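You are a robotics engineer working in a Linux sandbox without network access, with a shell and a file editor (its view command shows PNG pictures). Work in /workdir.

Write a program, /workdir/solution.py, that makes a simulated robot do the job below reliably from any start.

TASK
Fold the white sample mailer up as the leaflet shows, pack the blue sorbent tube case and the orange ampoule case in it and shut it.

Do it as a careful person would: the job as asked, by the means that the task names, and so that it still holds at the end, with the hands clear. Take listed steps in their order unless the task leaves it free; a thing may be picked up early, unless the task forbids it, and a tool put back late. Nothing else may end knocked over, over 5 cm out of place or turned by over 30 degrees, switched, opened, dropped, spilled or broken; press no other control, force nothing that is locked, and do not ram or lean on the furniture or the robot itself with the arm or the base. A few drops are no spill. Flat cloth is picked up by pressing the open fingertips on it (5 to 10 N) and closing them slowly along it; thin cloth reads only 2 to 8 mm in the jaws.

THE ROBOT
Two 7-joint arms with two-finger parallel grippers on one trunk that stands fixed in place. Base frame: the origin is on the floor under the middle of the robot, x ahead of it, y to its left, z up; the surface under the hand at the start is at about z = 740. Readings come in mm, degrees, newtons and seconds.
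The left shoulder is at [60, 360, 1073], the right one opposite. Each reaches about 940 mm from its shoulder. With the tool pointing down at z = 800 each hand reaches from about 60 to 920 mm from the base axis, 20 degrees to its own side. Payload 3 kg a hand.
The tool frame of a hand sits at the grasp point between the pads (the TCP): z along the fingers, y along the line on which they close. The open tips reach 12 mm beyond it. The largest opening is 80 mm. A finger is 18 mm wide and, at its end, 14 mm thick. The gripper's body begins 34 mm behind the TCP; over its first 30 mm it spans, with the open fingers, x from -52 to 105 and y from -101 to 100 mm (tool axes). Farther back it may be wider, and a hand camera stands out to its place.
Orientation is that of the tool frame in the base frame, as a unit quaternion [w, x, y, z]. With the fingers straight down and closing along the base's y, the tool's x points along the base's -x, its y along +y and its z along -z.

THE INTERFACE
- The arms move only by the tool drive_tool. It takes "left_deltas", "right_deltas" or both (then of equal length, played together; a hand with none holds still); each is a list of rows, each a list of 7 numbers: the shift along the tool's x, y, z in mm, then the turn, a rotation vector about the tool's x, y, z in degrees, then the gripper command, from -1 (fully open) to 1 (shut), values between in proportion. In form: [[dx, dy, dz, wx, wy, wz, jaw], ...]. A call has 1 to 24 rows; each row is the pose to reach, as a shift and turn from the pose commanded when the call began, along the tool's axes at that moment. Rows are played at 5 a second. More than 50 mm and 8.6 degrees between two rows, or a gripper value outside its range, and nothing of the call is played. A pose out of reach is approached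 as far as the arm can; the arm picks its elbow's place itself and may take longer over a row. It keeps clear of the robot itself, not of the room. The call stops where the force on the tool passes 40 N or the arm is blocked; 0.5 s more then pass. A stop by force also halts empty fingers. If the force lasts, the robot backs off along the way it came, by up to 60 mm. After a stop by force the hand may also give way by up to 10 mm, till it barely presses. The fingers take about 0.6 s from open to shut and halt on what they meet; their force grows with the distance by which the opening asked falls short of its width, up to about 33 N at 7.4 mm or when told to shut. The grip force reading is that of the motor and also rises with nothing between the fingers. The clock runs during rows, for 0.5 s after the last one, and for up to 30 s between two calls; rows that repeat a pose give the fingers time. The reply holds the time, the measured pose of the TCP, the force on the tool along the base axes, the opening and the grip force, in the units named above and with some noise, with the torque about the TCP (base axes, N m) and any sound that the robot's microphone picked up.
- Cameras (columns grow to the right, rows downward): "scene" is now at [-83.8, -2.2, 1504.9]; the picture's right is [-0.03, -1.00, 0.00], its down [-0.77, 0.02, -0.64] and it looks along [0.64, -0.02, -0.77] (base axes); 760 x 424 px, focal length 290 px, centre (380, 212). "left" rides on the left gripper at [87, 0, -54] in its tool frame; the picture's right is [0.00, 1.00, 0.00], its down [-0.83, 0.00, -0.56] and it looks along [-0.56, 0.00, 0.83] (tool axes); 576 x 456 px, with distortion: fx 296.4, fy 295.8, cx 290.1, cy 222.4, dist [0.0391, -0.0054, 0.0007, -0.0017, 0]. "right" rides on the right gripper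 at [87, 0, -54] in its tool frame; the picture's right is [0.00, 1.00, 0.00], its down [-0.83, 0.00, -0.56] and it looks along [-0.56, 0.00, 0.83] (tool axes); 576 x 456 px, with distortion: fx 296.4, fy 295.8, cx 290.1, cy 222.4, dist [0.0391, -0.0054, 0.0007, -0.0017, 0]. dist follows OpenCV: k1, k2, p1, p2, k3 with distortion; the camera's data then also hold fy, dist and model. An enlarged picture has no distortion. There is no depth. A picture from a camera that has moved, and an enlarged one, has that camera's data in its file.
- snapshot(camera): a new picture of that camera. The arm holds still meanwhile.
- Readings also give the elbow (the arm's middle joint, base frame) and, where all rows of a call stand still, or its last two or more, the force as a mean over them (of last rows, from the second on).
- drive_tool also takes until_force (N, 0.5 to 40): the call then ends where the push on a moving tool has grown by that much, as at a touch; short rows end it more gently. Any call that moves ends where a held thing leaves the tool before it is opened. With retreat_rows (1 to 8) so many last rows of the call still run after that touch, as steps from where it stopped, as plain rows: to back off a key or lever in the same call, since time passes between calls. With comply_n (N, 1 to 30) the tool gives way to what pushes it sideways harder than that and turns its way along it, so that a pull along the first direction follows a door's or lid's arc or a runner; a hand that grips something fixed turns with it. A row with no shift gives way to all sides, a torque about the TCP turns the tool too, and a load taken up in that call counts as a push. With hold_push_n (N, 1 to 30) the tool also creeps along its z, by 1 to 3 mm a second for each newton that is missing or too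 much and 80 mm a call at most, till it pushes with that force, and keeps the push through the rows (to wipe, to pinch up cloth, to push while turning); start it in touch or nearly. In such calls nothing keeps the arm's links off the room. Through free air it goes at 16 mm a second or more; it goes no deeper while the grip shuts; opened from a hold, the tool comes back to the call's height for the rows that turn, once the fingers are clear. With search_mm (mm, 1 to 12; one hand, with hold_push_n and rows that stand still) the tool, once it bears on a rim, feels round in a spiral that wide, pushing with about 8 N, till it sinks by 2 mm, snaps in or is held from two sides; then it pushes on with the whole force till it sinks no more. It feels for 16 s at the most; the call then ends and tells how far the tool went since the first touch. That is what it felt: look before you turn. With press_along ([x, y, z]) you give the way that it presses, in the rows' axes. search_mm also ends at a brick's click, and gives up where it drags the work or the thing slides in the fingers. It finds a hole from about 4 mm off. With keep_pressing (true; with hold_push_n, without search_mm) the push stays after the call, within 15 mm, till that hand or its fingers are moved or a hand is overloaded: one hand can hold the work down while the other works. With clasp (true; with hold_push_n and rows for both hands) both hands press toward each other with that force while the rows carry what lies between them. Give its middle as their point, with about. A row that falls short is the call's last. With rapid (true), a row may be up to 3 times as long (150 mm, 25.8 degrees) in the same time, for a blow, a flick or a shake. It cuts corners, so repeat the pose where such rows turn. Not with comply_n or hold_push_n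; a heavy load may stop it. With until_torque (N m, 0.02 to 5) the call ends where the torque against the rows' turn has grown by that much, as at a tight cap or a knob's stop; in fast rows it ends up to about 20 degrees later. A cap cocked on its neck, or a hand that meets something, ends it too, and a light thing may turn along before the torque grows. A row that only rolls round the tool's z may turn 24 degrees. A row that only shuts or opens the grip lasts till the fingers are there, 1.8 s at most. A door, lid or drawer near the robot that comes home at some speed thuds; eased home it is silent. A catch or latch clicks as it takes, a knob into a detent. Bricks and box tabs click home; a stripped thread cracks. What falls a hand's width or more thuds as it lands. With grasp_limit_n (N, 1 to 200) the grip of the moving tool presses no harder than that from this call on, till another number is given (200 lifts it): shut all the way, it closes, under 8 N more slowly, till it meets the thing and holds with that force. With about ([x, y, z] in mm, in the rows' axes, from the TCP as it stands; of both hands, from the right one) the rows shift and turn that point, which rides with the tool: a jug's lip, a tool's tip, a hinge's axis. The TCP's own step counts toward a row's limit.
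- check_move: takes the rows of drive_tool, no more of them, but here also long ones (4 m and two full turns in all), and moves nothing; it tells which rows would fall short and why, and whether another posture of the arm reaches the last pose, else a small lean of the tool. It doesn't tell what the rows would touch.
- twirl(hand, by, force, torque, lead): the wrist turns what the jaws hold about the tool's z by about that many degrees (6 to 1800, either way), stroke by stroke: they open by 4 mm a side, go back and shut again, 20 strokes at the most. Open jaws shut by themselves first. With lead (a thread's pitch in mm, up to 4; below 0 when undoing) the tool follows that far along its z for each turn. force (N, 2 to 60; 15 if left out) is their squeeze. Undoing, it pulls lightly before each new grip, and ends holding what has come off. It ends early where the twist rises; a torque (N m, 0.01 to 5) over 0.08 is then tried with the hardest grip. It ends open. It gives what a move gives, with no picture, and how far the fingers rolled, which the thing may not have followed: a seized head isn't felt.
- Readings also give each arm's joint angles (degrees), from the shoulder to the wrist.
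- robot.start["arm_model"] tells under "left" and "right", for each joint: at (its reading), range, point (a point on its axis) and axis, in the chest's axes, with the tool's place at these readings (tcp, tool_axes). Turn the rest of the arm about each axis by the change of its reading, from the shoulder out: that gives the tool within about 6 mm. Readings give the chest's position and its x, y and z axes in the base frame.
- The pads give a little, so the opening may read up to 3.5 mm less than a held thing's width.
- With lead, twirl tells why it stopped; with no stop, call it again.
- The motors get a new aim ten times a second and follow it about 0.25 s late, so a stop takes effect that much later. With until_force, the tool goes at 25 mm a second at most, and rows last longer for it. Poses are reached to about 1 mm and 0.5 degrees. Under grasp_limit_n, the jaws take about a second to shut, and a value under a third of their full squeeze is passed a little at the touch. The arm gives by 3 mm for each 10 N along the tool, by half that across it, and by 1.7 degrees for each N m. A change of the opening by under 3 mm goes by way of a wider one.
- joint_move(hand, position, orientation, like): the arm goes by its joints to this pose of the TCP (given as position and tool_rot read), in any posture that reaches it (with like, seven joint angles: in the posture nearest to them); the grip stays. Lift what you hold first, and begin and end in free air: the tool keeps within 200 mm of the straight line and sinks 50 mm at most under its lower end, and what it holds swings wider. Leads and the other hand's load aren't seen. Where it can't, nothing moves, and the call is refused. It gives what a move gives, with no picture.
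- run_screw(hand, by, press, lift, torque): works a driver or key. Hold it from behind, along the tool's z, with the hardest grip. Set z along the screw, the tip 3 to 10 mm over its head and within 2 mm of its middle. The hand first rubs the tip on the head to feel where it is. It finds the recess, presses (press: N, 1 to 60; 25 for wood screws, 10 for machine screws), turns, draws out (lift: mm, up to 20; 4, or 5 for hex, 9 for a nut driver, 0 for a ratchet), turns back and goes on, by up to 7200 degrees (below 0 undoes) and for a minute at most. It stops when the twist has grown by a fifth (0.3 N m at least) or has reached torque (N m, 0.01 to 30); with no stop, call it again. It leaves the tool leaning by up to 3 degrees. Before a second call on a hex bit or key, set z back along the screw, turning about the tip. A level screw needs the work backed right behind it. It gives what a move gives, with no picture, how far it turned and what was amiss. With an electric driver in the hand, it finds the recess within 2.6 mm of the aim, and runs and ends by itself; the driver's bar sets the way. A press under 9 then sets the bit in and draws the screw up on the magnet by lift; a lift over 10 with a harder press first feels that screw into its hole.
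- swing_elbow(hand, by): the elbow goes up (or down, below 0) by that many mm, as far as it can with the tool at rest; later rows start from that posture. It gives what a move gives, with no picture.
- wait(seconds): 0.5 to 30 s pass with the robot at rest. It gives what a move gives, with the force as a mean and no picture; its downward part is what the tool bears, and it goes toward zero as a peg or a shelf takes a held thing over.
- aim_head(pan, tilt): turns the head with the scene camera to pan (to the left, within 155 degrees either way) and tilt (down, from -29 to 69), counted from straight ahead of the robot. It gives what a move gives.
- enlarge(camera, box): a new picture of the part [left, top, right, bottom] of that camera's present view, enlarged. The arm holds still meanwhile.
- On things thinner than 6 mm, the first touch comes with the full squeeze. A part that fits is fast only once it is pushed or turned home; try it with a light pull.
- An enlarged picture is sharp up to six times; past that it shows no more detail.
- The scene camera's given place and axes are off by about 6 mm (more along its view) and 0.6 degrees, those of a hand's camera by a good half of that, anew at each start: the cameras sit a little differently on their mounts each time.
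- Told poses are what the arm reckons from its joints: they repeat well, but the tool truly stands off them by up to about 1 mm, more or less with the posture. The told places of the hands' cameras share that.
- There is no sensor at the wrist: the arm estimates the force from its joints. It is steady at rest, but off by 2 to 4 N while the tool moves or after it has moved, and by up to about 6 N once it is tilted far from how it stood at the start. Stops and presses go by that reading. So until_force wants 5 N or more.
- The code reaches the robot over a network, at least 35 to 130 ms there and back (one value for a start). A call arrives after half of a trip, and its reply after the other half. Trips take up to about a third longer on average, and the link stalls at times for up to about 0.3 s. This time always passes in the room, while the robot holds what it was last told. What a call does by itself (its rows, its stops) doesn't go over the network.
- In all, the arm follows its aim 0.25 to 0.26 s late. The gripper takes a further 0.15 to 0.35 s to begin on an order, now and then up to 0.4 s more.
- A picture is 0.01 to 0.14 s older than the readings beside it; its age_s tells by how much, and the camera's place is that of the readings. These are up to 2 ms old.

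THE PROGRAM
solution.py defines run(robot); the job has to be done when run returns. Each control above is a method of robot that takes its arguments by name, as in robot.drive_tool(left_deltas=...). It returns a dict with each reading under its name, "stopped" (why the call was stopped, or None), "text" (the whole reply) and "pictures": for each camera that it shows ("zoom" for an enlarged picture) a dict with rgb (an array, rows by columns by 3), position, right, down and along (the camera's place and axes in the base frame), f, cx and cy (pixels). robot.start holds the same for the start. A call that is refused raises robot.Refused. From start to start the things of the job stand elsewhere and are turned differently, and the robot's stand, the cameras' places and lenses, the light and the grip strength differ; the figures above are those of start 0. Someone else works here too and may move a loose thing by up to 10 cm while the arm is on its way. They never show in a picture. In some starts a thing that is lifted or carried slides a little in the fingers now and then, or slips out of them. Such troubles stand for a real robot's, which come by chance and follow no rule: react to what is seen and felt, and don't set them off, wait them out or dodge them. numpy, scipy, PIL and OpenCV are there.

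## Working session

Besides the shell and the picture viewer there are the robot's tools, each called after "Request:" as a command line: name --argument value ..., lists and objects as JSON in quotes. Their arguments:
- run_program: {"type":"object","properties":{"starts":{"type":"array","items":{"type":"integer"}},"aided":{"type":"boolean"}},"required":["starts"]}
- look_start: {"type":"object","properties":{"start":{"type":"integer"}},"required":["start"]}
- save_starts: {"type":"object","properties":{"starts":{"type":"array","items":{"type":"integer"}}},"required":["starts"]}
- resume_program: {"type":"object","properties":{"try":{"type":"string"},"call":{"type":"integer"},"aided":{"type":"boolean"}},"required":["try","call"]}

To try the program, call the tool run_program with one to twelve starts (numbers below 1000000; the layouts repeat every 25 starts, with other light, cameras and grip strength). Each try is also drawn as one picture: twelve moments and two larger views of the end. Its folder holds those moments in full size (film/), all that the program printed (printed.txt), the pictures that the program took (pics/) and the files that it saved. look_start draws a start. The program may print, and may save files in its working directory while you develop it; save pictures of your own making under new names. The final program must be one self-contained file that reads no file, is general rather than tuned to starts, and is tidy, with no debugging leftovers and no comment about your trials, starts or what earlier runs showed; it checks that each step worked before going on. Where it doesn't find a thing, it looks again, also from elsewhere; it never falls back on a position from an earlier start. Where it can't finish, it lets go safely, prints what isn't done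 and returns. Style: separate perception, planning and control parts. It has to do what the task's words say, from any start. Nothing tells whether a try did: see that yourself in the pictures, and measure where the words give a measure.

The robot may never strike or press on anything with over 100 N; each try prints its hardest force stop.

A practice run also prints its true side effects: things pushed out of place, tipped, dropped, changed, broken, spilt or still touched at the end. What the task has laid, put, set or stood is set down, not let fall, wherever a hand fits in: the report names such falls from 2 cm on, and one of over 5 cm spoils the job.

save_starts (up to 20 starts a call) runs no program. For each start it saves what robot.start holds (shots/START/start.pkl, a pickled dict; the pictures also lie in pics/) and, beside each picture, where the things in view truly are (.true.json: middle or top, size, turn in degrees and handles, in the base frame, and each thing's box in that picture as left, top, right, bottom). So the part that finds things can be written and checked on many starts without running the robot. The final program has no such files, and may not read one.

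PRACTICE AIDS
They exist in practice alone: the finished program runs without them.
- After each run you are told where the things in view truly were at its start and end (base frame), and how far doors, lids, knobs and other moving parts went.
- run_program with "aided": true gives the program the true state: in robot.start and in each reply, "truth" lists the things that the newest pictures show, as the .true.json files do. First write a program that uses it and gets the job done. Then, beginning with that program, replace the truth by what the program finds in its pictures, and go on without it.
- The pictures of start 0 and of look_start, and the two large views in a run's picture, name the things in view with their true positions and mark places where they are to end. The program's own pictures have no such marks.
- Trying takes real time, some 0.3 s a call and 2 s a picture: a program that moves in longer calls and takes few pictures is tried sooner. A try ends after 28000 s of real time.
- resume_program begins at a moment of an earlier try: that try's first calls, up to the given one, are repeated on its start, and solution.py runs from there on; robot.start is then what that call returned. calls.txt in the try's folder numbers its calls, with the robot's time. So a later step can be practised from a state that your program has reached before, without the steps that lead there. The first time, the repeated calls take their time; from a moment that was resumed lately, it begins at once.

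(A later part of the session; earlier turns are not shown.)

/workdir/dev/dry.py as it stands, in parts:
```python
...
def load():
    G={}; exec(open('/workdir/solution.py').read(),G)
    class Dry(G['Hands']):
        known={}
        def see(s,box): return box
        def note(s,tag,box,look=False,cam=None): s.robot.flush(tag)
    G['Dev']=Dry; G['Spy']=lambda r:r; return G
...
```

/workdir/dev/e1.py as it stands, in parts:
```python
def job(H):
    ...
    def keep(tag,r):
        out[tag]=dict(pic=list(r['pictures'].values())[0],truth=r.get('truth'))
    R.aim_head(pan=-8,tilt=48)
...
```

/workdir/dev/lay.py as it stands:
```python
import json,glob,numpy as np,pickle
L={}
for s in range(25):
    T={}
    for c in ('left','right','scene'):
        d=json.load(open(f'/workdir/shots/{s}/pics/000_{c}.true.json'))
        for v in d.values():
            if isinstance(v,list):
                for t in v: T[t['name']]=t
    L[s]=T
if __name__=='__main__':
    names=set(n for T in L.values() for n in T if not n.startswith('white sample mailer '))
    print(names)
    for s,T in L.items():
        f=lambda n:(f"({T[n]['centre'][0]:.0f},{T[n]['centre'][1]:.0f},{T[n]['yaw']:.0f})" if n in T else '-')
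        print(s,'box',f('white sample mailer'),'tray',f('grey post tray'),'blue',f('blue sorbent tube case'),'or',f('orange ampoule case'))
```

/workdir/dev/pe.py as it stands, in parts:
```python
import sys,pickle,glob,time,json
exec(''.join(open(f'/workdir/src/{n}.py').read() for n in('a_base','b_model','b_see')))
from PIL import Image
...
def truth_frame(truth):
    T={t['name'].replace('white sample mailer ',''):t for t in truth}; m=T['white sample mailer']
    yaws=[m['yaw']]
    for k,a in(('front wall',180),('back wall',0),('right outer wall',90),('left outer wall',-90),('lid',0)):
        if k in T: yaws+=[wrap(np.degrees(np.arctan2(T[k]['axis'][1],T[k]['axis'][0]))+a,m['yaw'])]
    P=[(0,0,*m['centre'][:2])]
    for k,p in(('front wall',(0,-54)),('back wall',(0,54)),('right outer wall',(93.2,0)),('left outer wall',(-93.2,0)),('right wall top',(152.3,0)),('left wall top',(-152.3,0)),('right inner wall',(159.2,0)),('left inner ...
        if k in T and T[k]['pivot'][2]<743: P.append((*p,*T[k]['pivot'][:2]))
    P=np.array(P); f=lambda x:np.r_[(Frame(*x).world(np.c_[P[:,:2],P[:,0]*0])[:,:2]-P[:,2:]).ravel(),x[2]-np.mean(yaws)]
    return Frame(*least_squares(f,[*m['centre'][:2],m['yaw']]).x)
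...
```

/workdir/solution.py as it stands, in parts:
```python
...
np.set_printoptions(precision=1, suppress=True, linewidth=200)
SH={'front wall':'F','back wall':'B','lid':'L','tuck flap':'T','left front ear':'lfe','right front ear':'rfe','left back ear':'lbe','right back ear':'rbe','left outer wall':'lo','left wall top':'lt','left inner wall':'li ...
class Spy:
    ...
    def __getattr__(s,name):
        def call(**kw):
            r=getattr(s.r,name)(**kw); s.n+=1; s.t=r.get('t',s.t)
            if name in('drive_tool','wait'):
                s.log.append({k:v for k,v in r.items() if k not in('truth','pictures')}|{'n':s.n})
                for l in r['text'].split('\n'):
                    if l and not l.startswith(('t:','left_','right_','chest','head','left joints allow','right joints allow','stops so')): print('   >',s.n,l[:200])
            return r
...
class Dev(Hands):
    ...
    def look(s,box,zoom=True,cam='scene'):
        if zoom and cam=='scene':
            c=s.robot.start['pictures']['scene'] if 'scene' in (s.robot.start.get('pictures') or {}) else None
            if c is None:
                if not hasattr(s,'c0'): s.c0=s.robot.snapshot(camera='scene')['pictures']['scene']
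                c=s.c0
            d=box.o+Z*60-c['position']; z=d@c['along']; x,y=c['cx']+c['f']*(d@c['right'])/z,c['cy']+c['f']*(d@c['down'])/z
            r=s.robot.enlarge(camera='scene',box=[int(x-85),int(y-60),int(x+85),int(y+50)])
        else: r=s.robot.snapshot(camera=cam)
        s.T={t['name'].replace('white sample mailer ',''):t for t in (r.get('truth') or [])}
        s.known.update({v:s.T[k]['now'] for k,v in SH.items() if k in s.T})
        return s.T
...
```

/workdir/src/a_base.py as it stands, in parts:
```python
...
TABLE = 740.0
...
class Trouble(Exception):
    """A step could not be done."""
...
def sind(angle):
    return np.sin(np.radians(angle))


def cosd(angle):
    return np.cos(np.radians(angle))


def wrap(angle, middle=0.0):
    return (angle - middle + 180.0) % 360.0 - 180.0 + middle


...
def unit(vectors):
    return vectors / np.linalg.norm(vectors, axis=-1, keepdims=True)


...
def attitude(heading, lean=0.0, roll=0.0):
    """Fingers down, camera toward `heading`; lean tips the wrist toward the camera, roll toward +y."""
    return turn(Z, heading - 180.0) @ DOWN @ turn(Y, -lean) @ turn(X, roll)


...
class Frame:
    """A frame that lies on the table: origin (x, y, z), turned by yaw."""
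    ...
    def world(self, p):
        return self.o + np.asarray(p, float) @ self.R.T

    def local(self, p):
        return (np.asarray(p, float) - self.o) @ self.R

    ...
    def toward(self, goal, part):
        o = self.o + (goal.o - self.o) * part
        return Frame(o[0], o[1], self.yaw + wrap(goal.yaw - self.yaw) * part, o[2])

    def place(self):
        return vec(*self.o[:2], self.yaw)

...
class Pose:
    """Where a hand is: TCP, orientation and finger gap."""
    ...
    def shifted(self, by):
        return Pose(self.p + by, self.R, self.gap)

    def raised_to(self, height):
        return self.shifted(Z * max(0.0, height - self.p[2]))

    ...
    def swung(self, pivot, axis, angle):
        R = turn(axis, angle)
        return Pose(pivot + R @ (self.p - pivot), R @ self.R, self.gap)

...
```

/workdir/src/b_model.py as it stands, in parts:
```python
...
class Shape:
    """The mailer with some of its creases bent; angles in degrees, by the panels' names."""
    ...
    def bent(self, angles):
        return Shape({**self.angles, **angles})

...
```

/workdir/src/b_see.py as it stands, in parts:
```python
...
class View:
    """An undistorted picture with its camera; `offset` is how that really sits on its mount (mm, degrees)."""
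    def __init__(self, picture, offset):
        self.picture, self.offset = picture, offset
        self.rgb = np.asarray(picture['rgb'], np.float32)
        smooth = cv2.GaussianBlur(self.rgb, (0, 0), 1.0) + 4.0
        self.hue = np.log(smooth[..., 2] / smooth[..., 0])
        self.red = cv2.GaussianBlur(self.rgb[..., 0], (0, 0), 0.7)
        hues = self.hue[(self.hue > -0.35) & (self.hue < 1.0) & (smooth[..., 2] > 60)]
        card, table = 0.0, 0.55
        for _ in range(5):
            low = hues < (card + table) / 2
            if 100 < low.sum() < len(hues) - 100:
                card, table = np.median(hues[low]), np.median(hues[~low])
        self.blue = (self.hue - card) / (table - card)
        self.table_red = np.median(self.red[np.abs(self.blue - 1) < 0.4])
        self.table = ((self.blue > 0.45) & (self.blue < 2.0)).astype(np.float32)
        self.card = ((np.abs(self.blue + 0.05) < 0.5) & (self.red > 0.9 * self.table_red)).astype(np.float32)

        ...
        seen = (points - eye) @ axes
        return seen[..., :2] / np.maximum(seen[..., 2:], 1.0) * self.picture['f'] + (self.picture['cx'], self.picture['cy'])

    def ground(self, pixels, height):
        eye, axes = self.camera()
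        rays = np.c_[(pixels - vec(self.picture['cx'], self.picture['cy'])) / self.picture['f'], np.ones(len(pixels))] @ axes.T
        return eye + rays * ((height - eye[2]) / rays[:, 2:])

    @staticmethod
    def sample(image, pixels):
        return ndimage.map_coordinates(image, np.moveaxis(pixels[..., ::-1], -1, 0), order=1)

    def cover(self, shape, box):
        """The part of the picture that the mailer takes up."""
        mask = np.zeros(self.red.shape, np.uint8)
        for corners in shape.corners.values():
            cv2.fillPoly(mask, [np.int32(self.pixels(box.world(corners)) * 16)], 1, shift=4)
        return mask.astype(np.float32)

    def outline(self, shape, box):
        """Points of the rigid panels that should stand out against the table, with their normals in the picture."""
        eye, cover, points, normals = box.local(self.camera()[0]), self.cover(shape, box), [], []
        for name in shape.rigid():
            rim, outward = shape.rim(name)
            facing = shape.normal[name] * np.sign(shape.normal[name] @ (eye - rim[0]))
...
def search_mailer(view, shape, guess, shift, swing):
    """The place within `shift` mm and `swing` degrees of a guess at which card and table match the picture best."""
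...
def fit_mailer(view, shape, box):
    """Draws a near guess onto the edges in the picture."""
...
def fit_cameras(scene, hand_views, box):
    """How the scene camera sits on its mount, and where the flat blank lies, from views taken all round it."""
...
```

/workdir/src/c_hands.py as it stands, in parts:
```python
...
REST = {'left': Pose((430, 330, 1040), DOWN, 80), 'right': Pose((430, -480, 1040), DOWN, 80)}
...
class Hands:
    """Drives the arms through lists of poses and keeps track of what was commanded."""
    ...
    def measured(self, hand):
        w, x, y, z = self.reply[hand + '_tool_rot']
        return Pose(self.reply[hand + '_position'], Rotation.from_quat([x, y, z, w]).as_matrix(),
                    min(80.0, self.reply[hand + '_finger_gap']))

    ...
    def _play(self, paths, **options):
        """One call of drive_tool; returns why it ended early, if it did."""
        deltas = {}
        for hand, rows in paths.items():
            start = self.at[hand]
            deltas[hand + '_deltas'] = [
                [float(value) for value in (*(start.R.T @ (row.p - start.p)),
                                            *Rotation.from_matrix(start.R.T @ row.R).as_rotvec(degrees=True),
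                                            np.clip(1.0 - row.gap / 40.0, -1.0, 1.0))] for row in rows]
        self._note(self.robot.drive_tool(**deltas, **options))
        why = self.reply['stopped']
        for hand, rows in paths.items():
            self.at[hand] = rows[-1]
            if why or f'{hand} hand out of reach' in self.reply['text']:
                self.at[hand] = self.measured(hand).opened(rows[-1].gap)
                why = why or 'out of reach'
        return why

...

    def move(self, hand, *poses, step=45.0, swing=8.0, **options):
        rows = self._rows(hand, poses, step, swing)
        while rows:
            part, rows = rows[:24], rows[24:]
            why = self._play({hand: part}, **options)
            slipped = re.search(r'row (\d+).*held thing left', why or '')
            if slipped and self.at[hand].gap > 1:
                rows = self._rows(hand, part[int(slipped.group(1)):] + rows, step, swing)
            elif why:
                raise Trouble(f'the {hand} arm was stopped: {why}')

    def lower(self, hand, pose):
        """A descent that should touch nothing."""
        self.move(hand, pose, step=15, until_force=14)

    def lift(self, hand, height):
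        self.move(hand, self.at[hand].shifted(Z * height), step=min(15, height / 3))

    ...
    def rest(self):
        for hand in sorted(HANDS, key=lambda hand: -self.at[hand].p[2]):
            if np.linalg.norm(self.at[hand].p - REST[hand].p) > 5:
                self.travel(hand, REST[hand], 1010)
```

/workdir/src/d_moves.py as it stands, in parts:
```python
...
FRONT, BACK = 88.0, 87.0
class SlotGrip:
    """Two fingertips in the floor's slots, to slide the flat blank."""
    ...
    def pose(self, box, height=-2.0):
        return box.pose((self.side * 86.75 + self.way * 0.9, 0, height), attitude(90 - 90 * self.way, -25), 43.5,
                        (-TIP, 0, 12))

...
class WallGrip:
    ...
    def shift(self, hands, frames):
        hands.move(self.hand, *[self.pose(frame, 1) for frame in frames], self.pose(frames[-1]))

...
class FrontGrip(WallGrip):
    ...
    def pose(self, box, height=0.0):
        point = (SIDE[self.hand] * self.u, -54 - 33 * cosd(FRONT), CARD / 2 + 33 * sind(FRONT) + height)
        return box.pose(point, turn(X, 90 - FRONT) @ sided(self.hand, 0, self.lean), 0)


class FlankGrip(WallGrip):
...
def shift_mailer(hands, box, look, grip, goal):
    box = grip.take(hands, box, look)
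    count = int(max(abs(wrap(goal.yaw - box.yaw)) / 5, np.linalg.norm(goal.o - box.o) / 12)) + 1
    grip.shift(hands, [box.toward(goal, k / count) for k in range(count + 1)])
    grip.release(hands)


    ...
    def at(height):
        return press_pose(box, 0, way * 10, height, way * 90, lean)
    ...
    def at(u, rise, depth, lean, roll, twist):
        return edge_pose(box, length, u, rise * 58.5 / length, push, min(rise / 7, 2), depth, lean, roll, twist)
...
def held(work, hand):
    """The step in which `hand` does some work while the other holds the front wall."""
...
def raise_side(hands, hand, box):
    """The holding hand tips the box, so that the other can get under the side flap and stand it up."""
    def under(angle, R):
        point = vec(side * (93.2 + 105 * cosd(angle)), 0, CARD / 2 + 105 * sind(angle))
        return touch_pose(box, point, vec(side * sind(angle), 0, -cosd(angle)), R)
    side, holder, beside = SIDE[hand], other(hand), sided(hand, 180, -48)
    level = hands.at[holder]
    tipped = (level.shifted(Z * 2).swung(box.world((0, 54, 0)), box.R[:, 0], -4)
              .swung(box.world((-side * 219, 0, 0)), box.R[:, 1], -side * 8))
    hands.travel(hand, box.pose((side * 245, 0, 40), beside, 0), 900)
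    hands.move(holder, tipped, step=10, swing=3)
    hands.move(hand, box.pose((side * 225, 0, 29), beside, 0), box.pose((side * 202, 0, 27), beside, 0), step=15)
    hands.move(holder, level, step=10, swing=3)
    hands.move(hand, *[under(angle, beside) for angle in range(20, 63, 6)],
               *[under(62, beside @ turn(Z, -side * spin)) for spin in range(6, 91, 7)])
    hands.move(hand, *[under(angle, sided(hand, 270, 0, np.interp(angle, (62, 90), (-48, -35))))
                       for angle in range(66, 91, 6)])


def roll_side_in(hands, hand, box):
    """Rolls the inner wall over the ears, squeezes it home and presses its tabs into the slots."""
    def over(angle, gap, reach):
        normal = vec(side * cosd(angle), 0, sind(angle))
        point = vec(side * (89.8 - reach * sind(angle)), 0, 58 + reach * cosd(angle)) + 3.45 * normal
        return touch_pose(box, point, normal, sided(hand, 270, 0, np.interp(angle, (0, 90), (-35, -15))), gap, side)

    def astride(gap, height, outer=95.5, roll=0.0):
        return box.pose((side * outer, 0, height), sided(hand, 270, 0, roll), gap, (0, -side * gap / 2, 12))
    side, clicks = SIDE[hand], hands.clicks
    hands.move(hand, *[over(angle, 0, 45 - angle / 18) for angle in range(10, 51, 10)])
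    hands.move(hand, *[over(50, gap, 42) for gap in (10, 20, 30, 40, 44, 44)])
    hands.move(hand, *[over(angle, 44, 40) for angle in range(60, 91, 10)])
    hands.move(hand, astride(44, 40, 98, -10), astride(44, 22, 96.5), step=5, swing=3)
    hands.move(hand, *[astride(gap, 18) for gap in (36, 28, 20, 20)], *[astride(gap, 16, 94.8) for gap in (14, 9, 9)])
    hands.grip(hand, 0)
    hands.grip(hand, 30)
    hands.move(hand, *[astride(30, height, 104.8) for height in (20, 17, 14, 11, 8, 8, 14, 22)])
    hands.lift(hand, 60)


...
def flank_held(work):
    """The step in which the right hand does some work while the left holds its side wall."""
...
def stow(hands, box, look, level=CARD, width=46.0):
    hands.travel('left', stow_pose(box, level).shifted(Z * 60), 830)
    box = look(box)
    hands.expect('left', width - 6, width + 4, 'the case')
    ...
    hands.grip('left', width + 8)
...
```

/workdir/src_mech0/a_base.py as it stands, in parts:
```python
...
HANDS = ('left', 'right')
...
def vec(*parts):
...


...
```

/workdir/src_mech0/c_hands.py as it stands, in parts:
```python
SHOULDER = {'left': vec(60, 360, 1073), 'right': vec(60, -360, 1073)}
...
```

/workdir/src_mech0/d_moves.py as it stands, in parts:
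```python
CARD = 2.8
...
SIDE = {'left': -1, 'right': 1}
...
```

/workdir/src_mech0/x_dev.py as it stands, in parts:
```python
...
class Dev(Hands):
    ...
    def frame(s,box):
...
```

```bash
cd /workdir; python3 - <<'E'
s=open('src/c_hands.py').read()
s=s.replace("def move(self, hand, *poses, step=45.0, swing=8.0, **options):\n","def move(self, hand, *poses, step=45.0, swing=8.0, carrying=False, **options):\n        \"\"\"Card that leaves the fingers is no reason to stop, unless it was being carried.\"\"\"\n")
s=s.replace("if slipped and self.at[hand].gap > 1:","if slipped and not carrying:")
open('src/c_hands.py','w').write(s)
s=open('src/d_moves.py').read()
s=s.replace("self.pose(frames[-1]))","self.pose(frames[-1]), carrying=True)")
s=s.replace("    side, clicks = SIDE[hand], hands.clicks\n","    side = SIDE[hand]\n")
open('src/d_moves.py','w').write(s)
E
cat > src/b_table.py <<'E'


class Bench:
    """A map of the table: how far each spot is from the tray, from taller things and inside the table's edge."""
    CELL, CORNER = 5.0, vec(150, -950)

    def __init__(self):
        x, y = np.mgrid[:220, :330] * self.CELL + self.CORNER[:, None, None]
        self.spots = np.stack([x, y, np.full_like(x, TABLE)], -1)
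        self.things = np.zeros(x.shape, bool)
        self.maps = {}

    def update(self, view, shape, box, cases):
        pixels = view.pixels(self.spots)
        bare = ndimage.binary_opening(view.sample(view.table, pixels) > 0.5, iterations=2)
        if not self.maps:
            labels, count = ndimage.label(bare)
            top = np.zeros(bare.shape, np.uint8)
            largest = labels == 1 + np.argmax(ndimage.sum(bare, labels, range(1, count + 1)))
            self.top = cv2.fillConvexPoly(top, cv2.convexHull(np.int32(np.argwhere(largest)[:, ::-1])), 1) > 0
        covered = view.sample(ndimage.maximum_filter(view.cover(shape, box), 11), pixels) > 0.5
        self.things = np.where(covered, self.things, ~bare & ndimage.binary_erosion(self.top, iterations=8))
        self.measure(cases)

    def measure(self, cases):
        things = ndimage.binary_opening(self.things, iterations=2)
        tray = np.zeros_like(things)
        for case in cases:
            tray |= np.linalg.norm(self.spots - case.o, axis=-1) < 125
        self.maps = {'tray': self._depth(~(things & tray)), 'tall': self._depth(~(things & ~tray)),
                     'edge': self._depth(self.top) - 15.0}

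    def _depth(self, region):
        region = region.copy()
        region[0, 0] = False
        return self.CELL * (ndimage.distance_transform_edt(region) - ndimage.distance_transform_edt(~region))

    def room(self, kind, points, places):
        """The least room that points of the mailer's frame have, for each of its places (x, y, yaw)."""
        turned = np.exp(1j * np.radians(places[..., 2:])) * (points[:, 0] + 1j * points[:, 1])
        cells = [np.clip(np.rint((places[..., k, None] + part - self.CORNER[k]) / self.CELL), 0, size - 1).astype(int)
                 for k, (part, size) in enumerate(zip((turned.real, turned.imag), self.top.shape))]
        return self.maps[kind][cells[0], cells[1]].min(-1)
E
cat > src/e_plan.py <<'E'


# ---------------------------------------------------------------- planning

ORIGIN = Frame(0, 0, 0)
TRAY_HEIGHT = 23.0
SHIFT_COST = 1.5


class Rehearsal(Hands):
    """Notes the poses that a step goes through, and moves nothing."""

    def __init__(self):
        self.at, self.poses = dict(REST), {hand: [] for hand in HANDS}

    def move(self, hand, *poses, **pace):
        self.poses[hand] += poses
        self.at[hand] = poses[-1]

    def travel(self, hand, goal, height):
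        self.move(hand, goal.raised_to(height), goal)

    def lag(self, hand):
        return np.full(3, np.nan)

    def expect(self, hand, least, most, what):
        pass

    def wait(self, seconds):
        pass


def excess(amount, scale):
    """A cost that is nothing within a limit, 1 at `scale` beyond it, and steep from there."""
    return (np.maximum(amount, 0.0) / scale) ** 3


def strain(hand, poses, places):
    """How near an arm comes to its full stretch or its wrist's stop, for each place of the poses' frame."""
    rows = np.array([np.r_[pose.p - HAND_LENGTH * pose.R[:, 2], pose.R.T.ravel()] for pose in poses])
    rows = rows[np.unique(np.rint(rows / ([25] * 3 + [0.3] * 9)), axis=0, return_index=True)[1]]
    wrist, x, y, z = rows.reshape(-1, 4, 3).transpose(1, 0, 2)
    shoulder = (complex(*SHOULDER[hand][:2]) - places[..., 0] - 1j * places[..., 1]) * np.exp(-1j * np.radians(places[..., 2]))
    wrist = wrist - np.stack([shoulder.real, shoulder.imag, np.full(shoulder.shape, SHOULDER[hand][2])], -1)[..., None, :]
    forearm = unit(unit(wrist * (1, 1, 0)) - 0.6 * Z)
    across = forearm - z * np.sum(forearm * z, -1, keepdims=True)
    span = np.linalg.norm(wrist - 88.0 * unit(across), axis=-1)
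    twist = wrap(SIDE[hand] * np.degrees(np.arctan2(np.sum(across * y, -1), -np.sum(across * x, -1))) + 45.0)
    twist *= np.linalg.norm(across, axis=-1) > 0.5
    return excess(span.max(-1) - 680.0, 14.0) + excess(np.abs(twist).max(-1) - 130.0, 15.0)


def thinned(points, spacing=12.0):
    return points[np.unique(np.rint(points[:, :2] / spacing), axis=0, return_index=True)[1]]


class Demand:
    """The room that the mailer and the hands at work on it need, in the mailer's frame."""

    def __init__(self, shape, poses=None):
        self.poses = {hand: rows for hand, rows in (poses or {}).items() if rows}
        card = np.vstack([shape.rim(name, 15.0)[0] for name in PANELS])
        hands = [pose.points() - ORIGIN.o for rows in self.poses.values() for pose in rows]
        points = np.vstack([card, *hands])
        self.flat, self.low = thinned(card[card[:, 2] < 2 * CARD], 30.0), thinned(points[points[:, 2] < TRAY_HEIGHT])
        self.high = points[cv2.convexHull(np.float32(points[:, :2]), returnPoints=False).ravel()]
        self.high = np.vstack([self.high, (self.high + np.roll(self.high, 1, 0)) / 2])
        self.borne = thinned(np.vstack([shape.corners['floor'], points[points[:, 2] < -3.0]]))

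    def cost(self, bench, places):
        return (excess(25.0 - bench.room('tray', self.low, places), 14.0)
                + excess(40.0 - bench.room('tall', self.high, places), 20.0)
                + excess(20.0 - bench.room('edge', self.borne, places), 14.0)
                + excess(-20.0 - bench.room('edge', self.flat, places), 70.0)
                + sum(strain(hand, poses, places) for hand, poses in self.poses.items()))


def lattice(x, y, yaw):
    return np.stack(np.meshgrid(x, y, yaw, indexing='ij'), -1).reshape(-1, 3).astype(float)


class Planner:
    """Chooses where on the table each step is done, and how the mailer gets there."""

    def __init__(self, steps, bench):
        self.steps, self.bench, self.demands, self.costs = steps, bench, [], None
        for step in steps:
            rehearsal = Rehearsal()
            step.act(rehearsal, ORIGIN, lambda box: box)
            self.demands.append(Demand(step.before, rehearsal.poses))
        self.places = lattice(np.arange(500, 781, 20), np.arange(-360, 21, 20), np.arange(-230, -49, 10))

    def cost(self, index, places):
        off = places - self.steps[index].station
        off[:, 2] = wrap(off[:, 2])
        cost = np.sum((off / (120.0, 160.0, 25.0)) ** 2, 1)
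        near = cost < 8.0
        cost[near] += self.demands[index].cost(self.bench, places[near])
        return np.where(near, cost, 1e3)

    def station(self, index, box):
        """The best place for a step, with the later ones in mind, and how much worse the present place is."""
        if self.costs is None:
            self.costs = [self.cost(k, self.places) for k in range(len(self.steps))]
        ahead = np.zeros(len(self.places) + 1)
        for k in range(len(self.steps) - 1, index - 1, -1):
            total = np.r_[self.costs[k], self.cost(k, box.place()[None])] + ahead
            ahead = np.minimum(total, total.min() + self.steps[k].shift_cost)
        best = total[:-1].argmin()
        return Frame(*self.places[best]), total[-1] - total[best]

    def first_leg(self, step, box, goal):
        """The grip and the end of a straight shift: to the goal, or to a place from which the way is better."""
        start, end, demand = box.place(), goal.place(), Demand(step.before)
        end[2] = wrap(end[2], start[2])
        sideways = np.arange(-120, 121, 30)
        stops = np.vstack([start + (end - start) * part + lattice(sideways, sideways, [-15, 0, 15]) for part in (0.1, 0.5, 0.9)])

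        def legs(a, b):
            way = a[..., None, :] + (b - a)[..., None, :] * np.linspace(0, 1, 12)[:, None]
            strains = np.array([strain(grip.hand, [grip.pose(ORIGIN), grip.pose(ORIGIN, 150)], way).max(-1)
                                for grip in step.grips])
            length = np.linalg.norm((b - a) * (1, 1, 3), axis=-1)
            return demand.cost(self.bench, way[..., 1:, :]).max(-1) + strains.min(0) + length / 300.0, strains.argmin(0)
        (direct, grip), (first, grips), (second, _) = legs(start, end), legs(start, stops), legs(stops, end)
        best = np.argmin(first + second)
        if direct <= first[best] + second[best] + 1.0:
            return step.grips[grip], Frame(*end)
        return step.grips[grips[best]], Frame(*stops[best])
E
cat > src/f_steps.py <<'E'


# ---------------------------------------------------------------- the job

class Step:
    """A piece of the work: its moves, the creases it leaves bent, and the place that suits the arms best."""

    def __init__(self, name, act, result, station, grips, shift_cost=SHIFT_COST):
        self.name, self.act, self.result, self.grips, self.shift_cost = name, act, result, grips, shift_cost
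        self.station, self.before, self.after = vec(*station), None, None


def list_steps():
    sideways, facing, nearer = (620, -160, -197), (600, -200, -90), (590, -130, -90)
    slots = [SlotGrip(hand, side, way) for hand in HANDS[::-1] for side in (-1, 1) for way in (-1, 1)]
    front, flank = [FrontGrip(hand, -30.0, 0.0) for hand in HANDS], [FlankGrip()]
    steps = [Step('front wall', raise_front, {'front': FRONT}, sideways, slots),
             Step('back wall', raise_back, {'back': BACK}, sideways, front, 5.0)]
    for hand in HANDS:
        steps += [Step(f'{hand} front ear', held(fold_front_ear, hand), {f'{hand} front ear': 90}, facing, front),
                  Step(f'{hand} back ear', held(fold_back_ear, hand), {f'{hand} back ear': 90}, facing, front)]
    for hand in HANDS[::-1]:
        walls = {f'{hand} {part}': 90 for part in ('outer', 'top', 'inner')}
        steps += [Step(f'{hand} side wall', held(fold_side, hand), walls, facing, front)]
    steps += [Step('left wing', held(fold_wing, 'left'), {'left wing': 99}, facing, flank),
              Step('right wing', flank_held(fold_wing), {'right wing': 99}, facing, flank),
              Step('tuck flap', flank_held(fold_tuck), {'lid': -69, 'tuck': 68}, facing, flank),
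              Step('packing', stow, {}, nearer, flank),
              Step('lid', shut_lid, {'lid': 92, 'tuck': 90}, nearer, flank, 10.0)]
    shape = Shape()
    for step in steps:
        step.before, step.after = shape, shape.bent(step.result)
        shape = step.after
    return steps
E
cat > dev/pl.py <<'E'
import sys,pickle,glob,time,json
exec(''.join(open(f'/workdir/src/{n}.py').read() for n in('a_base','b_model','b_see','b_table','c_hands','d_moves','e_plan','f_steps')))
from PIL import Image
from lay import L
np.set_printoptions(precision=1,suppress=True,linewidth=200)
def fake_bench(s):
    T=L[s]; v=View(pickle.load(open(f'/workdir/shots/{s}/start.pkl','rb'))['pictures']['scene'],np.zeros(6))
    F=lambda t:Frame(*t['centre'][:2],t['yaw']); box=F(T['white sample mailer']); cases=[F(T[n]) for n in('blue sorbent tube case','orange ampoule case')]
    b=Bench(); b.update(v,Shape(),box,cases)
    tray=Frame(*((cases[0].o+cases[1].o)/2)[:2],cases[0].yaw); q=np.abs(tray.local(b.spots))
    edge=b.spots[b.top[:,160].argmax(),0,0]
    b.things=((q[...,0]<78)&(q[...,1]<98))|((b.spots[...,0]>edge+555)&(b.spots[...,1]<10)); b.measure(cases)
    return b,box,cases,edge
def plan(s,P=None,show=False):
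    b,box,cases,edge=fake_bench(s); P.bench=b; P.costs=None; out=f'{s} edge {edge:.0f} {box.place().round()}'; track=[]
    for k,st in enumerate(P.steps):
        for _ in range(4):
            goal,worse=P.station(k,box)
            if worse<=st.shift_cost: break
            g,end=P.first_leg(st,box,goal)
            way=np.array([box.toward(end,t).place() for t in np.linspace(0,1,12)])
            out+=f' |{k}{g.hand[0]}>{tuple(int(v) for v in end.place())} c{Demand(st.before).cost(b,way[1:]).max():.0f} s{strain(g.hand,[g.pose(ORIGIN),g.pose(ORIGIN,150)],way).max():.0f}'
            track.append((k,g,box,end)); box=end
        c=P.demands[k].cost(b,box.place()[None])[0]; track.append((k,None,box,box))
        if c>1:
            D=P.demands[k]; p=box.place()[None]
            out+=f' [{k}:{c:.0f} '+' '.join(f'{n}{b.room(m,pts,p)[0]:.0f}' for n,m,pts,lim in(('tr','tray',D.low,12),('ta','tall',D.high,22),('e','edge',D.borne,8),('o','edge',D.flat,-80)) if b.room(m,pts,p)[0]<lim)+''.join(f' {h[0]}{strain(h,q,p)[0]:.0f}' for h,q in D.poses.items() if strain(h,q,p)[0]>.7)+']'
    return out,track,cases
if __name__=='__main__':
    t=time.time(); P=Planner(list_steps(),None); print(time.time()-t)
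    for s in (list(map(int,sys.argv[1:])) or range(25)):
        print(plan(s,P)[0].replace(', ',','))
    print(time.time()-t)
E
cd dev; python3 pl.py
```

```text
0.13510608673095703
0 edge 350 [ 546. -134.  -93.] |0r>(620,-180,-190) c0 s0 |2l>(600,-180,-90) c0 s0
1 edge 395 [ 599. -113.  -38.] |0r>(620,-180,-190) c0 s0 |2l>(600,-180,-90) c0 s0
2 edge 505 [ 743. -148.  135.] |0r>(620,87,133) c136 s0 |0r>(640,-20,150) c27 s0 [0:2 o-105] |1l>(720,0,180) c2 s0 [1:2 o-90] |2l>(618,-122,174) c6 s0 |2l>(601,-60,260) c13 s0 |2l>(600,-20,270) c2 s0 |9l>(600,-60,270) c0 s0
3 edge 350 [ 459. -218.  -77.] |0r>(620,-180,-190) c0 s0 |2l>(600,-180,-90) c0 s0
4 edge 395 [ 624. -329.  -76.] |0r>(620,-180,-190) c0 s0 |2l>(600,-200,-90) c0 s0
5 edge 405 [ 583. -155. -101.] |0r>(620,-180,-190) c0 s0 |2l>(600,-180,-90) c0 s0
6 edge 440 [ 611. -169.  -94.] |0r>(615,-256,-118) c1 s0 |0r>(660,-140,-190) c0 s0 |2l>(600,-200,-90) c0 s0
7 edge 505 [ 647. -219. -127.] |0r>(754,-81,-189) c152 s0 |0r>(700,-100,-180) c3 s0 [0:4 tr5 o-98] [1:3 e5 o-98] |2r>(730,-202,-84) c30 s0 |2r>(627,-69,-69) c13 s0 |2l>(600,-80,-90) c0 s0
8 edge 365 [ 468. -181.  -79.] |0r>(483,-210,-105) c0 s0 |0r>(620,-180,-190) c0 s0 |2l>(584,-246,-115) c0 s0 |2l>(580,-220,-90) c0 s0
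9 edge 150 [ 589. -195. -106.] |0r>(544,-463,-157) c5370 s0 |0r>(540,-360,-180) c194 s0 [0:198 ta-50 e-44 o-154 l4] |1r>(580,-320,-170) c623 s0 [1:846 ta-95 e-89 o-122 l59] |2r>(540,-360,-90) c658 s0 [2:199 e-60 o-180] [3:199 e-60 o-180 l1] [4:199 e-60 o-180] [5:199 e-60 o-180] [6:199 e-60 o-180] [7:226 e-60 o-180 l28] |8l>(520,-360,-80) c224 s0 [8:240 ta-10 e-65] |9l>(540,-360,-150) c313 s0 [9:188 ta20 e-60] [10:188 ta20 e-60] |11l>(500,-360,-100) c315 s0 [11:356 e-67 l115] |12l>(520,-360,-100) c242 s0 [12:225 ta20 e-65]
10 edge 410 [ 654. -156.  167.] [1:1  r1] |2l>(600,-180,270) c0 s0
11 edge 420 [ 608. -311. -167.] |0r>(754,-135,-143) c147 s0 |0r>(720,-200,-150) c4 s0 [0:1 o-81] |1r>(640,-200,-170) c4 s0 [1:4 o-127] |2r>(760,-100,-90) c1 s0 [2:1 tr10] |4r>(766,-112,-108) c0 s0 |4r>(700,-180,-110) c0 s0 |7r>(768,-104,-107) c0 s0 |7r>(780,-20,-80) c0 s0 |8l>(792,-80,-80) c0 s0 |8l>(660,-220,-80) c0 s0 |9l>(660,-220,-100) c0 s0 |11l>(620,-200,-120) c0 s0
12 edge 345 [ 565. -275.  -46.] |0r>(620,-180,-190) c0 s0 |2r>(620,-220,-90) c0 s0 |10l>(580,-160,-90) c0 s0
13 edge 410 [ 537. -208. -105.] |0r>(737,-14,-187) c137 s0 |0r>(660,-60,-180) c2 s0 |2l>(570,-100,-120) c1 s0 |2l>(600,-80,-90) c1 s0 |7l>(600,-120,-90) c0 s0
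14 edge 355 [ 552. -309. -110.] |0r>(620,-180,-190) c0 s0 |2l>(580,-220,-90) c0 s0
15 edge 400 [ 525. -219.  -87.] |0r>(620,-180,-190) c0 s0 |2l>(600,-200,-90) c0 s0
16 edge 355 [ 607. -187.  161.] |0r>(620,-180,170) c0 s0 |2r>(600,-260,270) c0 s0 |9l>(600,-160,270) c0 s0
17 edge 440 [765. -27.  90.] |0r>(754,-98,98) c0 s0 |0r>(660,-140,170) c0 s0 |2l>(600,-180,270) c0 s0
18 edge 395 [ 619. -254.  -34.] |0r>(620,-180,-190) c0 s0 |2l>(600,-180,-90) c0 s0
19 edge 430 [ 693. -111.  126.] |0r>(640,-160,170) c0 s0 |2l>(600,-180,270) c0 s0
20 edge 405 [ 624. -288. -122.] |0r>(620,-180,-190) c0 s0 |2l>(590,-230,-125) c0 s0 |2l>(560,-220,-90) c0 s0
21 edge 400 [ 697. -268.  148.] |0r>(620,-180,170) c0 s0 |2l>(600,-200,270) c0 s0
22 edge 350 [ 621. -141. -175.] |0r>(620,-180,-190) c0 s0 |2l>(560,-220,-90) c0 s0
23 edge 360 [501. -98. -86.] |0r>(620,-180,-190) c0 s0 |2l>(600,-180,-90) c0 s0
24 edge 410 [ 602. -186.  -57.] |0r>(620,-180,-190) c0 s0 |2l>(600,-180,-90) c0 s0
29.204061031341553
```

```bash
cd /workdir; cat > src/b_eyes.py <<'E'


CASES = {'blue': (112.0, 46.0), 'orange': (90.0, 44.0)}
CASE_HEIGHT = 16.0


class Eyes:
    """Takes the pictures and reads the places of the things from them."""

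    def __init__(self, robot, hands):
        self.robot, self.hands = robot, hands
        self.offsets = {camera: np.zeros(6) for camera in ('scene', *HANDS)}
        robot.aim_head(pan=-8, tilt=48)
        self.whole = View(robot.snapshot(camera='scene')['pictures']['scene'], self.offsets['scene'])

    def enlarge(self, camera, box):
        return View(self.robot.enlarge(camera=camera, box=[int(side) for side in box])['pictures']['zoom'],
                    self.offsets[camera])

    def zoom(self, points):
        pixels, last = self.whole.pixels(np.asarray(points, float)), np.array(self.whole.red.shape[::-1]) - 1
        return self.enlarge('scene', [*np.clip(pixels.min(0), 0, last), *np.clip(pixels.max(0) + 1, 0, last)])

    def overview(self):
        return self.zoom([(x, y, TABLE) for x in (280, 1100) for y in (-680, 420)])

    def close_up(self, shape, box):
        corners = box.world(np.vstack(list(shape.corners.values())))
        return self.zoom(np.vstack([corners + margin for margin in ((40, 40, 0), (-40, -40, 0))]))

    def find_blank(self):
        return search_mailer(self.overview(), Shape(), Frame(620, -200, 0), 260, 180)

    def calibrate(self, box):
        """Finds how the cameras sit on their mounts, from the right hand's views round the flat blank."""
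        flat, views, middle = Shape(), [], box.world((0, 50, 0))
        for heading in (150, 235, 320):
            place = middle + vec(60 * cosd(heading), 60 * sind(heading), 250)
            self.hands.travel('right', Pose(place, attitude(heading, -12), 80), 950)
            self.hands.wait(0.5)
            views.append(self.enlarge('right', [0, 0, 576, 456]))
        self.hands.rest()
        scene = self.close_up(flat, box)
        for _ in range(2):
            box = fit_mailer(scene, flat, search_mailer(scene, flat, box, 16, 6))
            box, self.offsets['scene'][:], self.offsets['right'][:] = fit_cameras(scene, views, box)
        return box

    def mailer(self, shape, box):
        self.view = self.close_up(shape, box)
        return fit_mailer(self.view, shape, search_mailer(self.view, shape, box, 16, 6))

    def case(self, colour, view):
        raise NotImplementedError

    def shows(self, step, box):
        raise NotImplementedError
E
cat > src/g_job.py <<'E'


def grasp_pose(case, width):
    """The left hand on a case; far out it leans toward its shoulder by as much as the reach needs."""
    toward = unit((SHOULDER['left'] - case.o) * (1, 1, 0))
    heading = wrap(2 * case.yaw, 300.0) / 2
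    upright = Pose(case.o + Z * 17.5, attitude(heading), width + 22)
    for lean in range(0, 31):
        across = upright.R[:, 1] * (toward @ upright.R[:, 1])
        axis = np.cross(Z, unit(across + 2 * (toward - across)))
        pose = upright.swung(case.o + Z * 7, axis, lean)
        if strain('left', [pose], np.zeros((1, 3)))[0] < 12:
            break
    return pose.shifted(Z * (case.o[2] + (5.5 if lean == 0 else 0.5) - pose.points()[:, 2].min()) * (lean > 0))


class Job:
    def __init__(self, robot, hands, eyes):
        self.hands, self.eyes = hands, eyes
        self.steps, self.bench = list_steps(), Bench()
        self.planner = Planner(self.steps, self.bench)
        self.shape, self.box, self.cases = Shape(), None, {}

    def look(self, box=None):
        self.box = self.eyes.mailer(self.shape, box or self.box)
        return self.box

    def survey(self):
        view = self.eyes.overview()
        self.cases = {colour: self.eyes.case(colour, view) for colour in CASES}
        self.bench.update(view, self.shape, self.box, self.cases.values())
        self.planner.costs = None

    def place_mailer(self, index):
        step = self.steps[index]
        for _ in range(6):
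            goal, worse = self.planner.station(index, self.box)
            if worse <= step.shift_cost:
                return
            grip, end = self.planner.first_leg(step, self.box, goal)
            self.note('shift', grip.hand, self.box.place(), end.place(), worse)
            shift_mailer(self.hands, self.box, self.look, grip, end)
            self.hands.rest()
            self.look(end)

    def withdraw(self):
        for hand in HANDS:
            self.hands.at[hand] = self.hands.measured(hand)
            if self.hands.at[hand].p[2] < 1000:
                self.hands.grip(hand, max(30.0, self.hands.at[hand].gap))
                self.hands.lift(hand, 40)

    def pack(self):
        level = CARD
        for colour, (length, width) in CASES.items():
            pose = grasp_pose(self.eyes.case(colour, self.eyes.overview()), width)
            self.hands.travel('left', pose.shifted(Z * 40), 900)
            self.hands.lower('left', pose)
            self.hands.grip('left', 0)
            self.hands.expect('left', width - 6, width + 4, 'the case')
            self.hands.lift('left', 30)
            stow(self.hands, self.box, self.look, level, width)
            self.hands.rest()
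            level += CASE_HEIGHT

    def do(self, index):
        step = self.steps[index]
        for _ in range(3):
            try:
                self.place_mailer(index)
                if step.act is stow:
                    self.pack()
                else:
                    step.act(self.hands, self.box, self.look)
            except Trouble as trouble:
                print(f'{step.name}: {trouble}')
                self.withdraw()
            self.hands.rest()
            if self.eyes.shows(step, self.box):
                self.shape = step.after
                self.look()
                return
            self.look()
        raise Trouble(f'the {step.name} is not done')

    def run(self):
        self.box = self.eyes.calibrate(self.eyes.find_blank())
        self.survey()
        for index in range(len(self.steps)):
            self.do(index)
E
cat > src/x_dev.py <<'E'
import pickle,time
np.set_printoptions(precision=1, suppress=True, linewidth=200)
SH={'front wall':'front','back wall':'back','lid':'lid','tuck flap':'tuck'}
for _h in HANDS: SH.update({f'{_h} {a}':f'{_h} {b}' for a,b in(('front ear','front ear'),('back ear','back ear'),('outer wall','outer'),('wall top','top'),('inner wall','inner'),('lid wing','wing'))})
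short=lambda n:n[0].upper() if ' ' not in n else ''.join(w[0] for w in n.split())
def truth_frame(T,box):
    m=T.get('white sample mailer'); yaws=[m['yaw']] if m else []; P=[(0,0,*m['centre'][:2])] if m else []; y0=yaws[0] if m else box.yaw
    for k,a,p in(('front wall',180,(0,-54)),('back wall',0,(0,54)),('right outer wall',90,(93.2,0)),('left outer wall',-90,(-93.2,0)),('right wall top',90,(152.3,0)),('left wall top',-90,(-152.3,0)),('right inner wall',90,(159.2,0)),('left inner wall',-90,(-159.2,0)),('lid',0,(0,113)),('tuck flap',0,(0,217.7))):
        if k in T:
            yaws.append(wrap(np.degrees(np.arctan2(T[k]['axis'][1],T[k]['axis'][0]))+a,y0))
            if T[k]['pivot'][2]<744: P.append((*p,*T[k]['pivot'][:2]))
    if not P: return None
    P=np.array(P); f=lambda x:np.r_[(Frame(*x).world(np.c_[P[:,:2],P[:,0]*0])[:,:2]-P[:,2:]).ravel(),3*(x[2]-np.mean(yaws))]
    return Frame(*least_squares(f,[*P[0,2:],y0]).x)
class Spy:
    def __init__(s,robot): s.r=robot; s.start=robot.start; s.n=0; s.log=[]; s.Refused=robot.Refused; s.t=0; s.T={}; s.known={}; s.tag=''; s.fmax=0; s.shots=[]
    def __getattr__(s,name):
        def call(**kw):
            r=getattr(s.r,name)(**kw); s.n+=1; s.t=r.get('t',s.t)
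            if name in('drive_tool','wait'):
                s.log.append({k:v for k,v in r.items() if k not in('truth','pictures')}|{'n':s.n,'tag':s.tag})
                s.fmax=max(s.fmax,*[np.linalg.norm(r[h+'_force']) for h in HANDS])
                for l in r['text'].split('\n'):
                    if l and not l.startswith(('t:','left_','right_','chest','head','left joints allow','right joints allow','stops so')): print('   >',s.n,l[:110])
            if name in('enlarge','snapshot'):
                s.T={t['name'].replace('white sample mailer ',''):t for t in (r.get('truth') or [])}
                s.known.update({v:s.T[k]['now'] for k,v in SH.items() if k in s.T})
                s.shots.append(dict(n=s.n,tag=s.tag,camera=kw['camera'],truth=s.T,known=dict(s.known),reply={k:v for k,v in r.items() if k not in('truth','pictures')},pic={k:v for k,v in list(r['pictures'].values())[0].items() if k!='rgb'}))
            return r
        return call
class DevEyes(Eyes):
    def mailer(s,shape,box):
        s.view=s.close_up(shape,box); R=s.robot; T=truth_frame(R.T,box) or box
        R.shots[-1].update(angles=shape.angles,guess=box.place(),true=T.place(),offset=s.offsets['scene'].copy())
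        e=np.r_[box.local(T.o)[:2],wrap(T.yaw-box.yaw)]
        if np.abs(e).max()>2.5: print(f'   [{R.n}] drift',e)
        return T
    def calibrate(s,box):
        box=super().calibrate(box); T=truth_frame(s.robot.T,box); print('cal',T.local(box.o)[:2],wrap(T.yaw-box.yaw),s.offsets['scene']); return T
    def case(s,colour,view):
        t=[v for k,v in s.robot.T.items() if k.startswith(colour)][0]
        return Frame(*t['centre'][:2],t['yaw'],t['foot_top_z'][0])
    def shows(s,step,box):
        R=s.robot; R.tag=step.name+' check'; s.mailer(step.after,box); K=R.known
        miss=[k for k in step.result if k not in [SH.get(t) for t in R.T]]
        ok=all(abs(K.get(k,0)-v)<14 for k,v in step.result.items() if k not in miss)
        print(f'[{R.n}] t={R.t:.0f} {step.name} {"ok" if ok else "FAIL"} F{R.fmax:.0f}',' '.join(f'{short(k)}={v:.0f}' for k,v in K.items() if abs(v-step.before.angles.get(k,0))>2 or k in step.result),'?'*len(miss)); R.fmax=0
        return ok
class DevJob(Job):
    def note(s,*a): print(f'   [{s.eyes.robot.n}]',*[np.round(x) if not isinstance(x,str) else x for x in a])
    def do(s,index):
        s.eyes.robot.tag=s.steps[index].name; super().do(index)
def run(robot):
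    R=Spy(robot); H=Hands(R); t=time.time()
    try:
        H.rest(); E=DevEyes(R,H); J=DevJob(R,H,E); J.run()
    except Trouble as e: print('TROUBLE',e)
    finally: pickle.dump(dict(log=R.log,shots=R.shots),open('log.pkl','wb'))
    print('real',round(time.time()-t))
E
cat > mk.sh <<'E'
#!/bin/bash
cd /workdir/src; cat a_base.py b_model.py b_see.py b_table.py b_eyes.py c_hands.py d_moves.py e_plan.py f_steps.py g_job.py ${1:-x_dev.py} > ../solution.py; python3 -c "import ast;ast.parse(open('/workdir/solution.py').read())"
E
python3 - <<'E'
s=open('/workdir/src/b_table.py').read()
old=s[s.index("            labels, count"):s.index("        covered =")]
new='''            labels = ndimage.label(bare)[0]
            areas = np.bincount(labels[bare], minlength=labels.max() + 1)
            outline = cv2.convexHull(np.int32(np.argwhere(areas[labels] > 0.1 * areas.max())[:, ::-1]))
            self.top = cv2.fillConvexPoly(np.zeros(bare.shape, np.uint8), outline, 1) > 0
'''
open('/workdir/src/b_table.py','w').write(s.replace(old,new))
E
./mk.sh; cd dev; cat > t3.py <<'E'
from pl import *
from pe import truth_frame
ims=[]
def pic(b):
    im=np.zeros((*b.top.shape,3),'u1'); im[b.maps['edge']>0]=(60,90,160); im[b.maps['tray']<0]=(0,255,0); im[b.maps['tall']<0]=(255,0,0); return im[::-1,::-1]
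for f in sorted(glob.glob('/workdir/runs/*/data.pkl')):
    d=pickle.load(open(f,'rb')); T=truth_frame(d['scene']['truth']); v=View(d['over']['pic'],np.zeros(6)); B=search_mailer(v,Shape(),T,40,6)
    b=Bench(); b.update(v,Shape(),B,[Frame(*t['centre'][:2],0) for t in d['scene']['truth'] if t['name'].endswith('case')]); ims.append(pic(b))
for s in(2,7,9,11,13,21): ims.append(pic(fake_bench(s)[0]))
Image.fromarray(np.vstack([np.hstack(ims[k:k+4]) for k in(0,4,8)])).save('/workdir/v.png')
E
python3 t3.py
```

```text
(no output)
```

View /workdir/v.png

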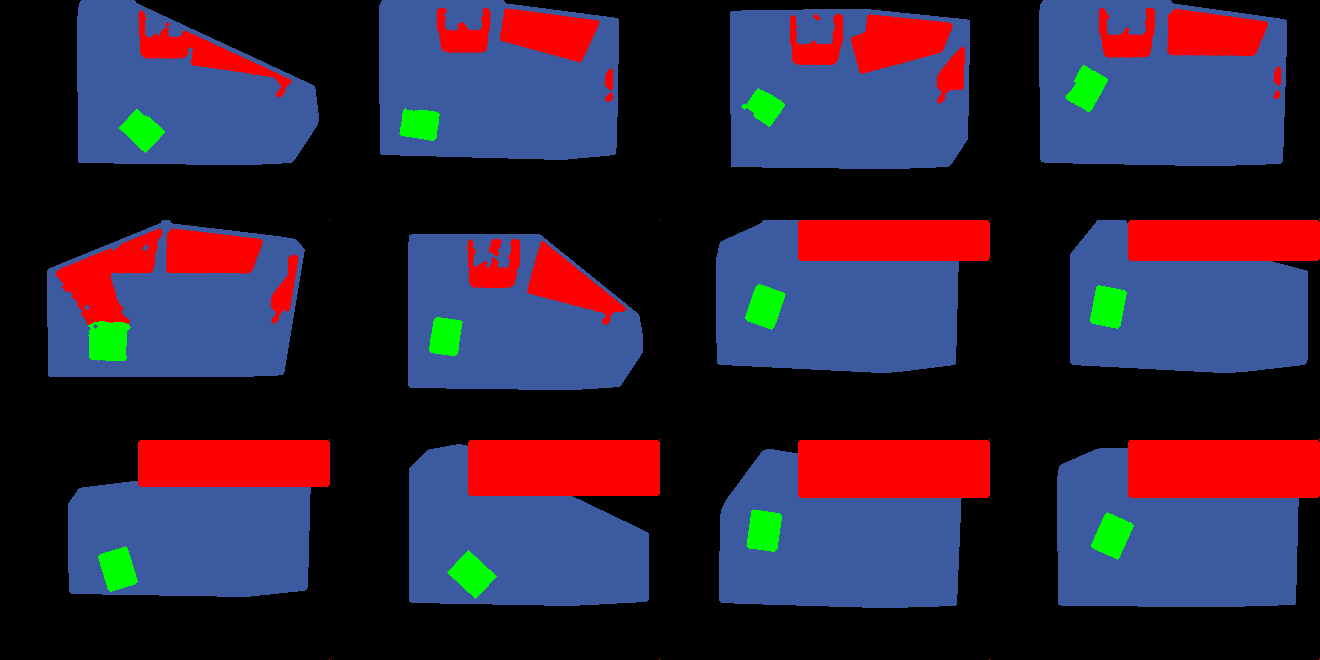

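```bash
cd /workdir; python3 - <<'E'
s=open('/workdir/src/b_table.py').read()
old=s[s.index("        bare = "):s.index("        self.measure(cases)")]
new='''        bare = ndimage.binary_opening(view.sample(view.bare, pixels) > 0.5, iterations=2)
        covered = view.sample(ndimage.maximum_filter(view.cover(shape, box), 11), pixels) > 0.5
        if self.top is None:
            self.top = self._table_top(bare)
        self.things = np.where(covered, self.things, ~bare & ndimage.binary_erosion(self.top, iterations=8))
'''
s=s.replace(old,new).replace("        self.maps = {}\n","        self.top, self.maps = None, {}\n")
s=s.replace('''    def measure(self''','''    @staticmethod
    def _table_top(bare):
        rows, columns = bare[bare.sum(1) > 80], bare[:, bare.sum(0) > 30]
        front, right, left = (int(np.median(part.argmax(1))) for part in (columns.T, rows, rows[:, ::-1]))
        top = np.zeros_like(bare)
        top[front:, right:top.shape[1] - left] = True
        return top

    def measure(self''')
open('/workdir/src/b_table.py','w').write(s)
s=open('/workdir/src/b_see.py').read()
s=s.replace('''        self.card = ((''','''        glare = (self.blue > 0.15) & (self.blue < 1.0) & (smooth[..., 2] > 0.9 * np.median(smooth[self.table > 0, 2]))
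        self.bare = np.maximum(self.table, glare)
        self.card = ((''')
open('/workdir/src/b_see.py','w').write(s)
E
./mk.sh; cd dev; python3 t3.py; python3 pl.py 2 7 9 11 13 16
```

```text
0.13089203834533691
2 edge 510 [ 743. -148.  135.] |0r>(720,-60,180) c0 s0 |2l>(600,-180,270) c0 s0
7 edge 510 [ 647. -219. -127.] |0r>(700,-120,-180) c0 s0 [1:4 e0 l1] |2r>(670,-204,-114) c0 s0 |2r>(600,-180,-90) c0 s0
9 edge 470 [ 589. -195. -106.] |0r>(680,-120,-180) c0 s0 |2r>(620,-220,-90) c0 s0 |11l>(580,-140,-90) c0 s0
11 edge 425 [ 608. -311. -167.] |0r>(580,-300,-180) c0 s0 |1r>(640,-200,-170) c0 s0 |2r>(562,-416,-89) c0 s0 |2r>(520,-340,-80) c0 s0 [7:1  l1] |8l>(540,-260,-100) c0 s0
13 edge 410 [ 537. -208. -105.] |0r>(620,-180,-190) c0 s0 |2l>(600,-180,-90) c0 s0
16 edge 360 [ 607. -187.  161.] |0r>(620,-180,170) c0 s0 |2r>(600,-260,270) c0 s0 |9l>(600,-160,270) c0 s0
6.256679058074951
```

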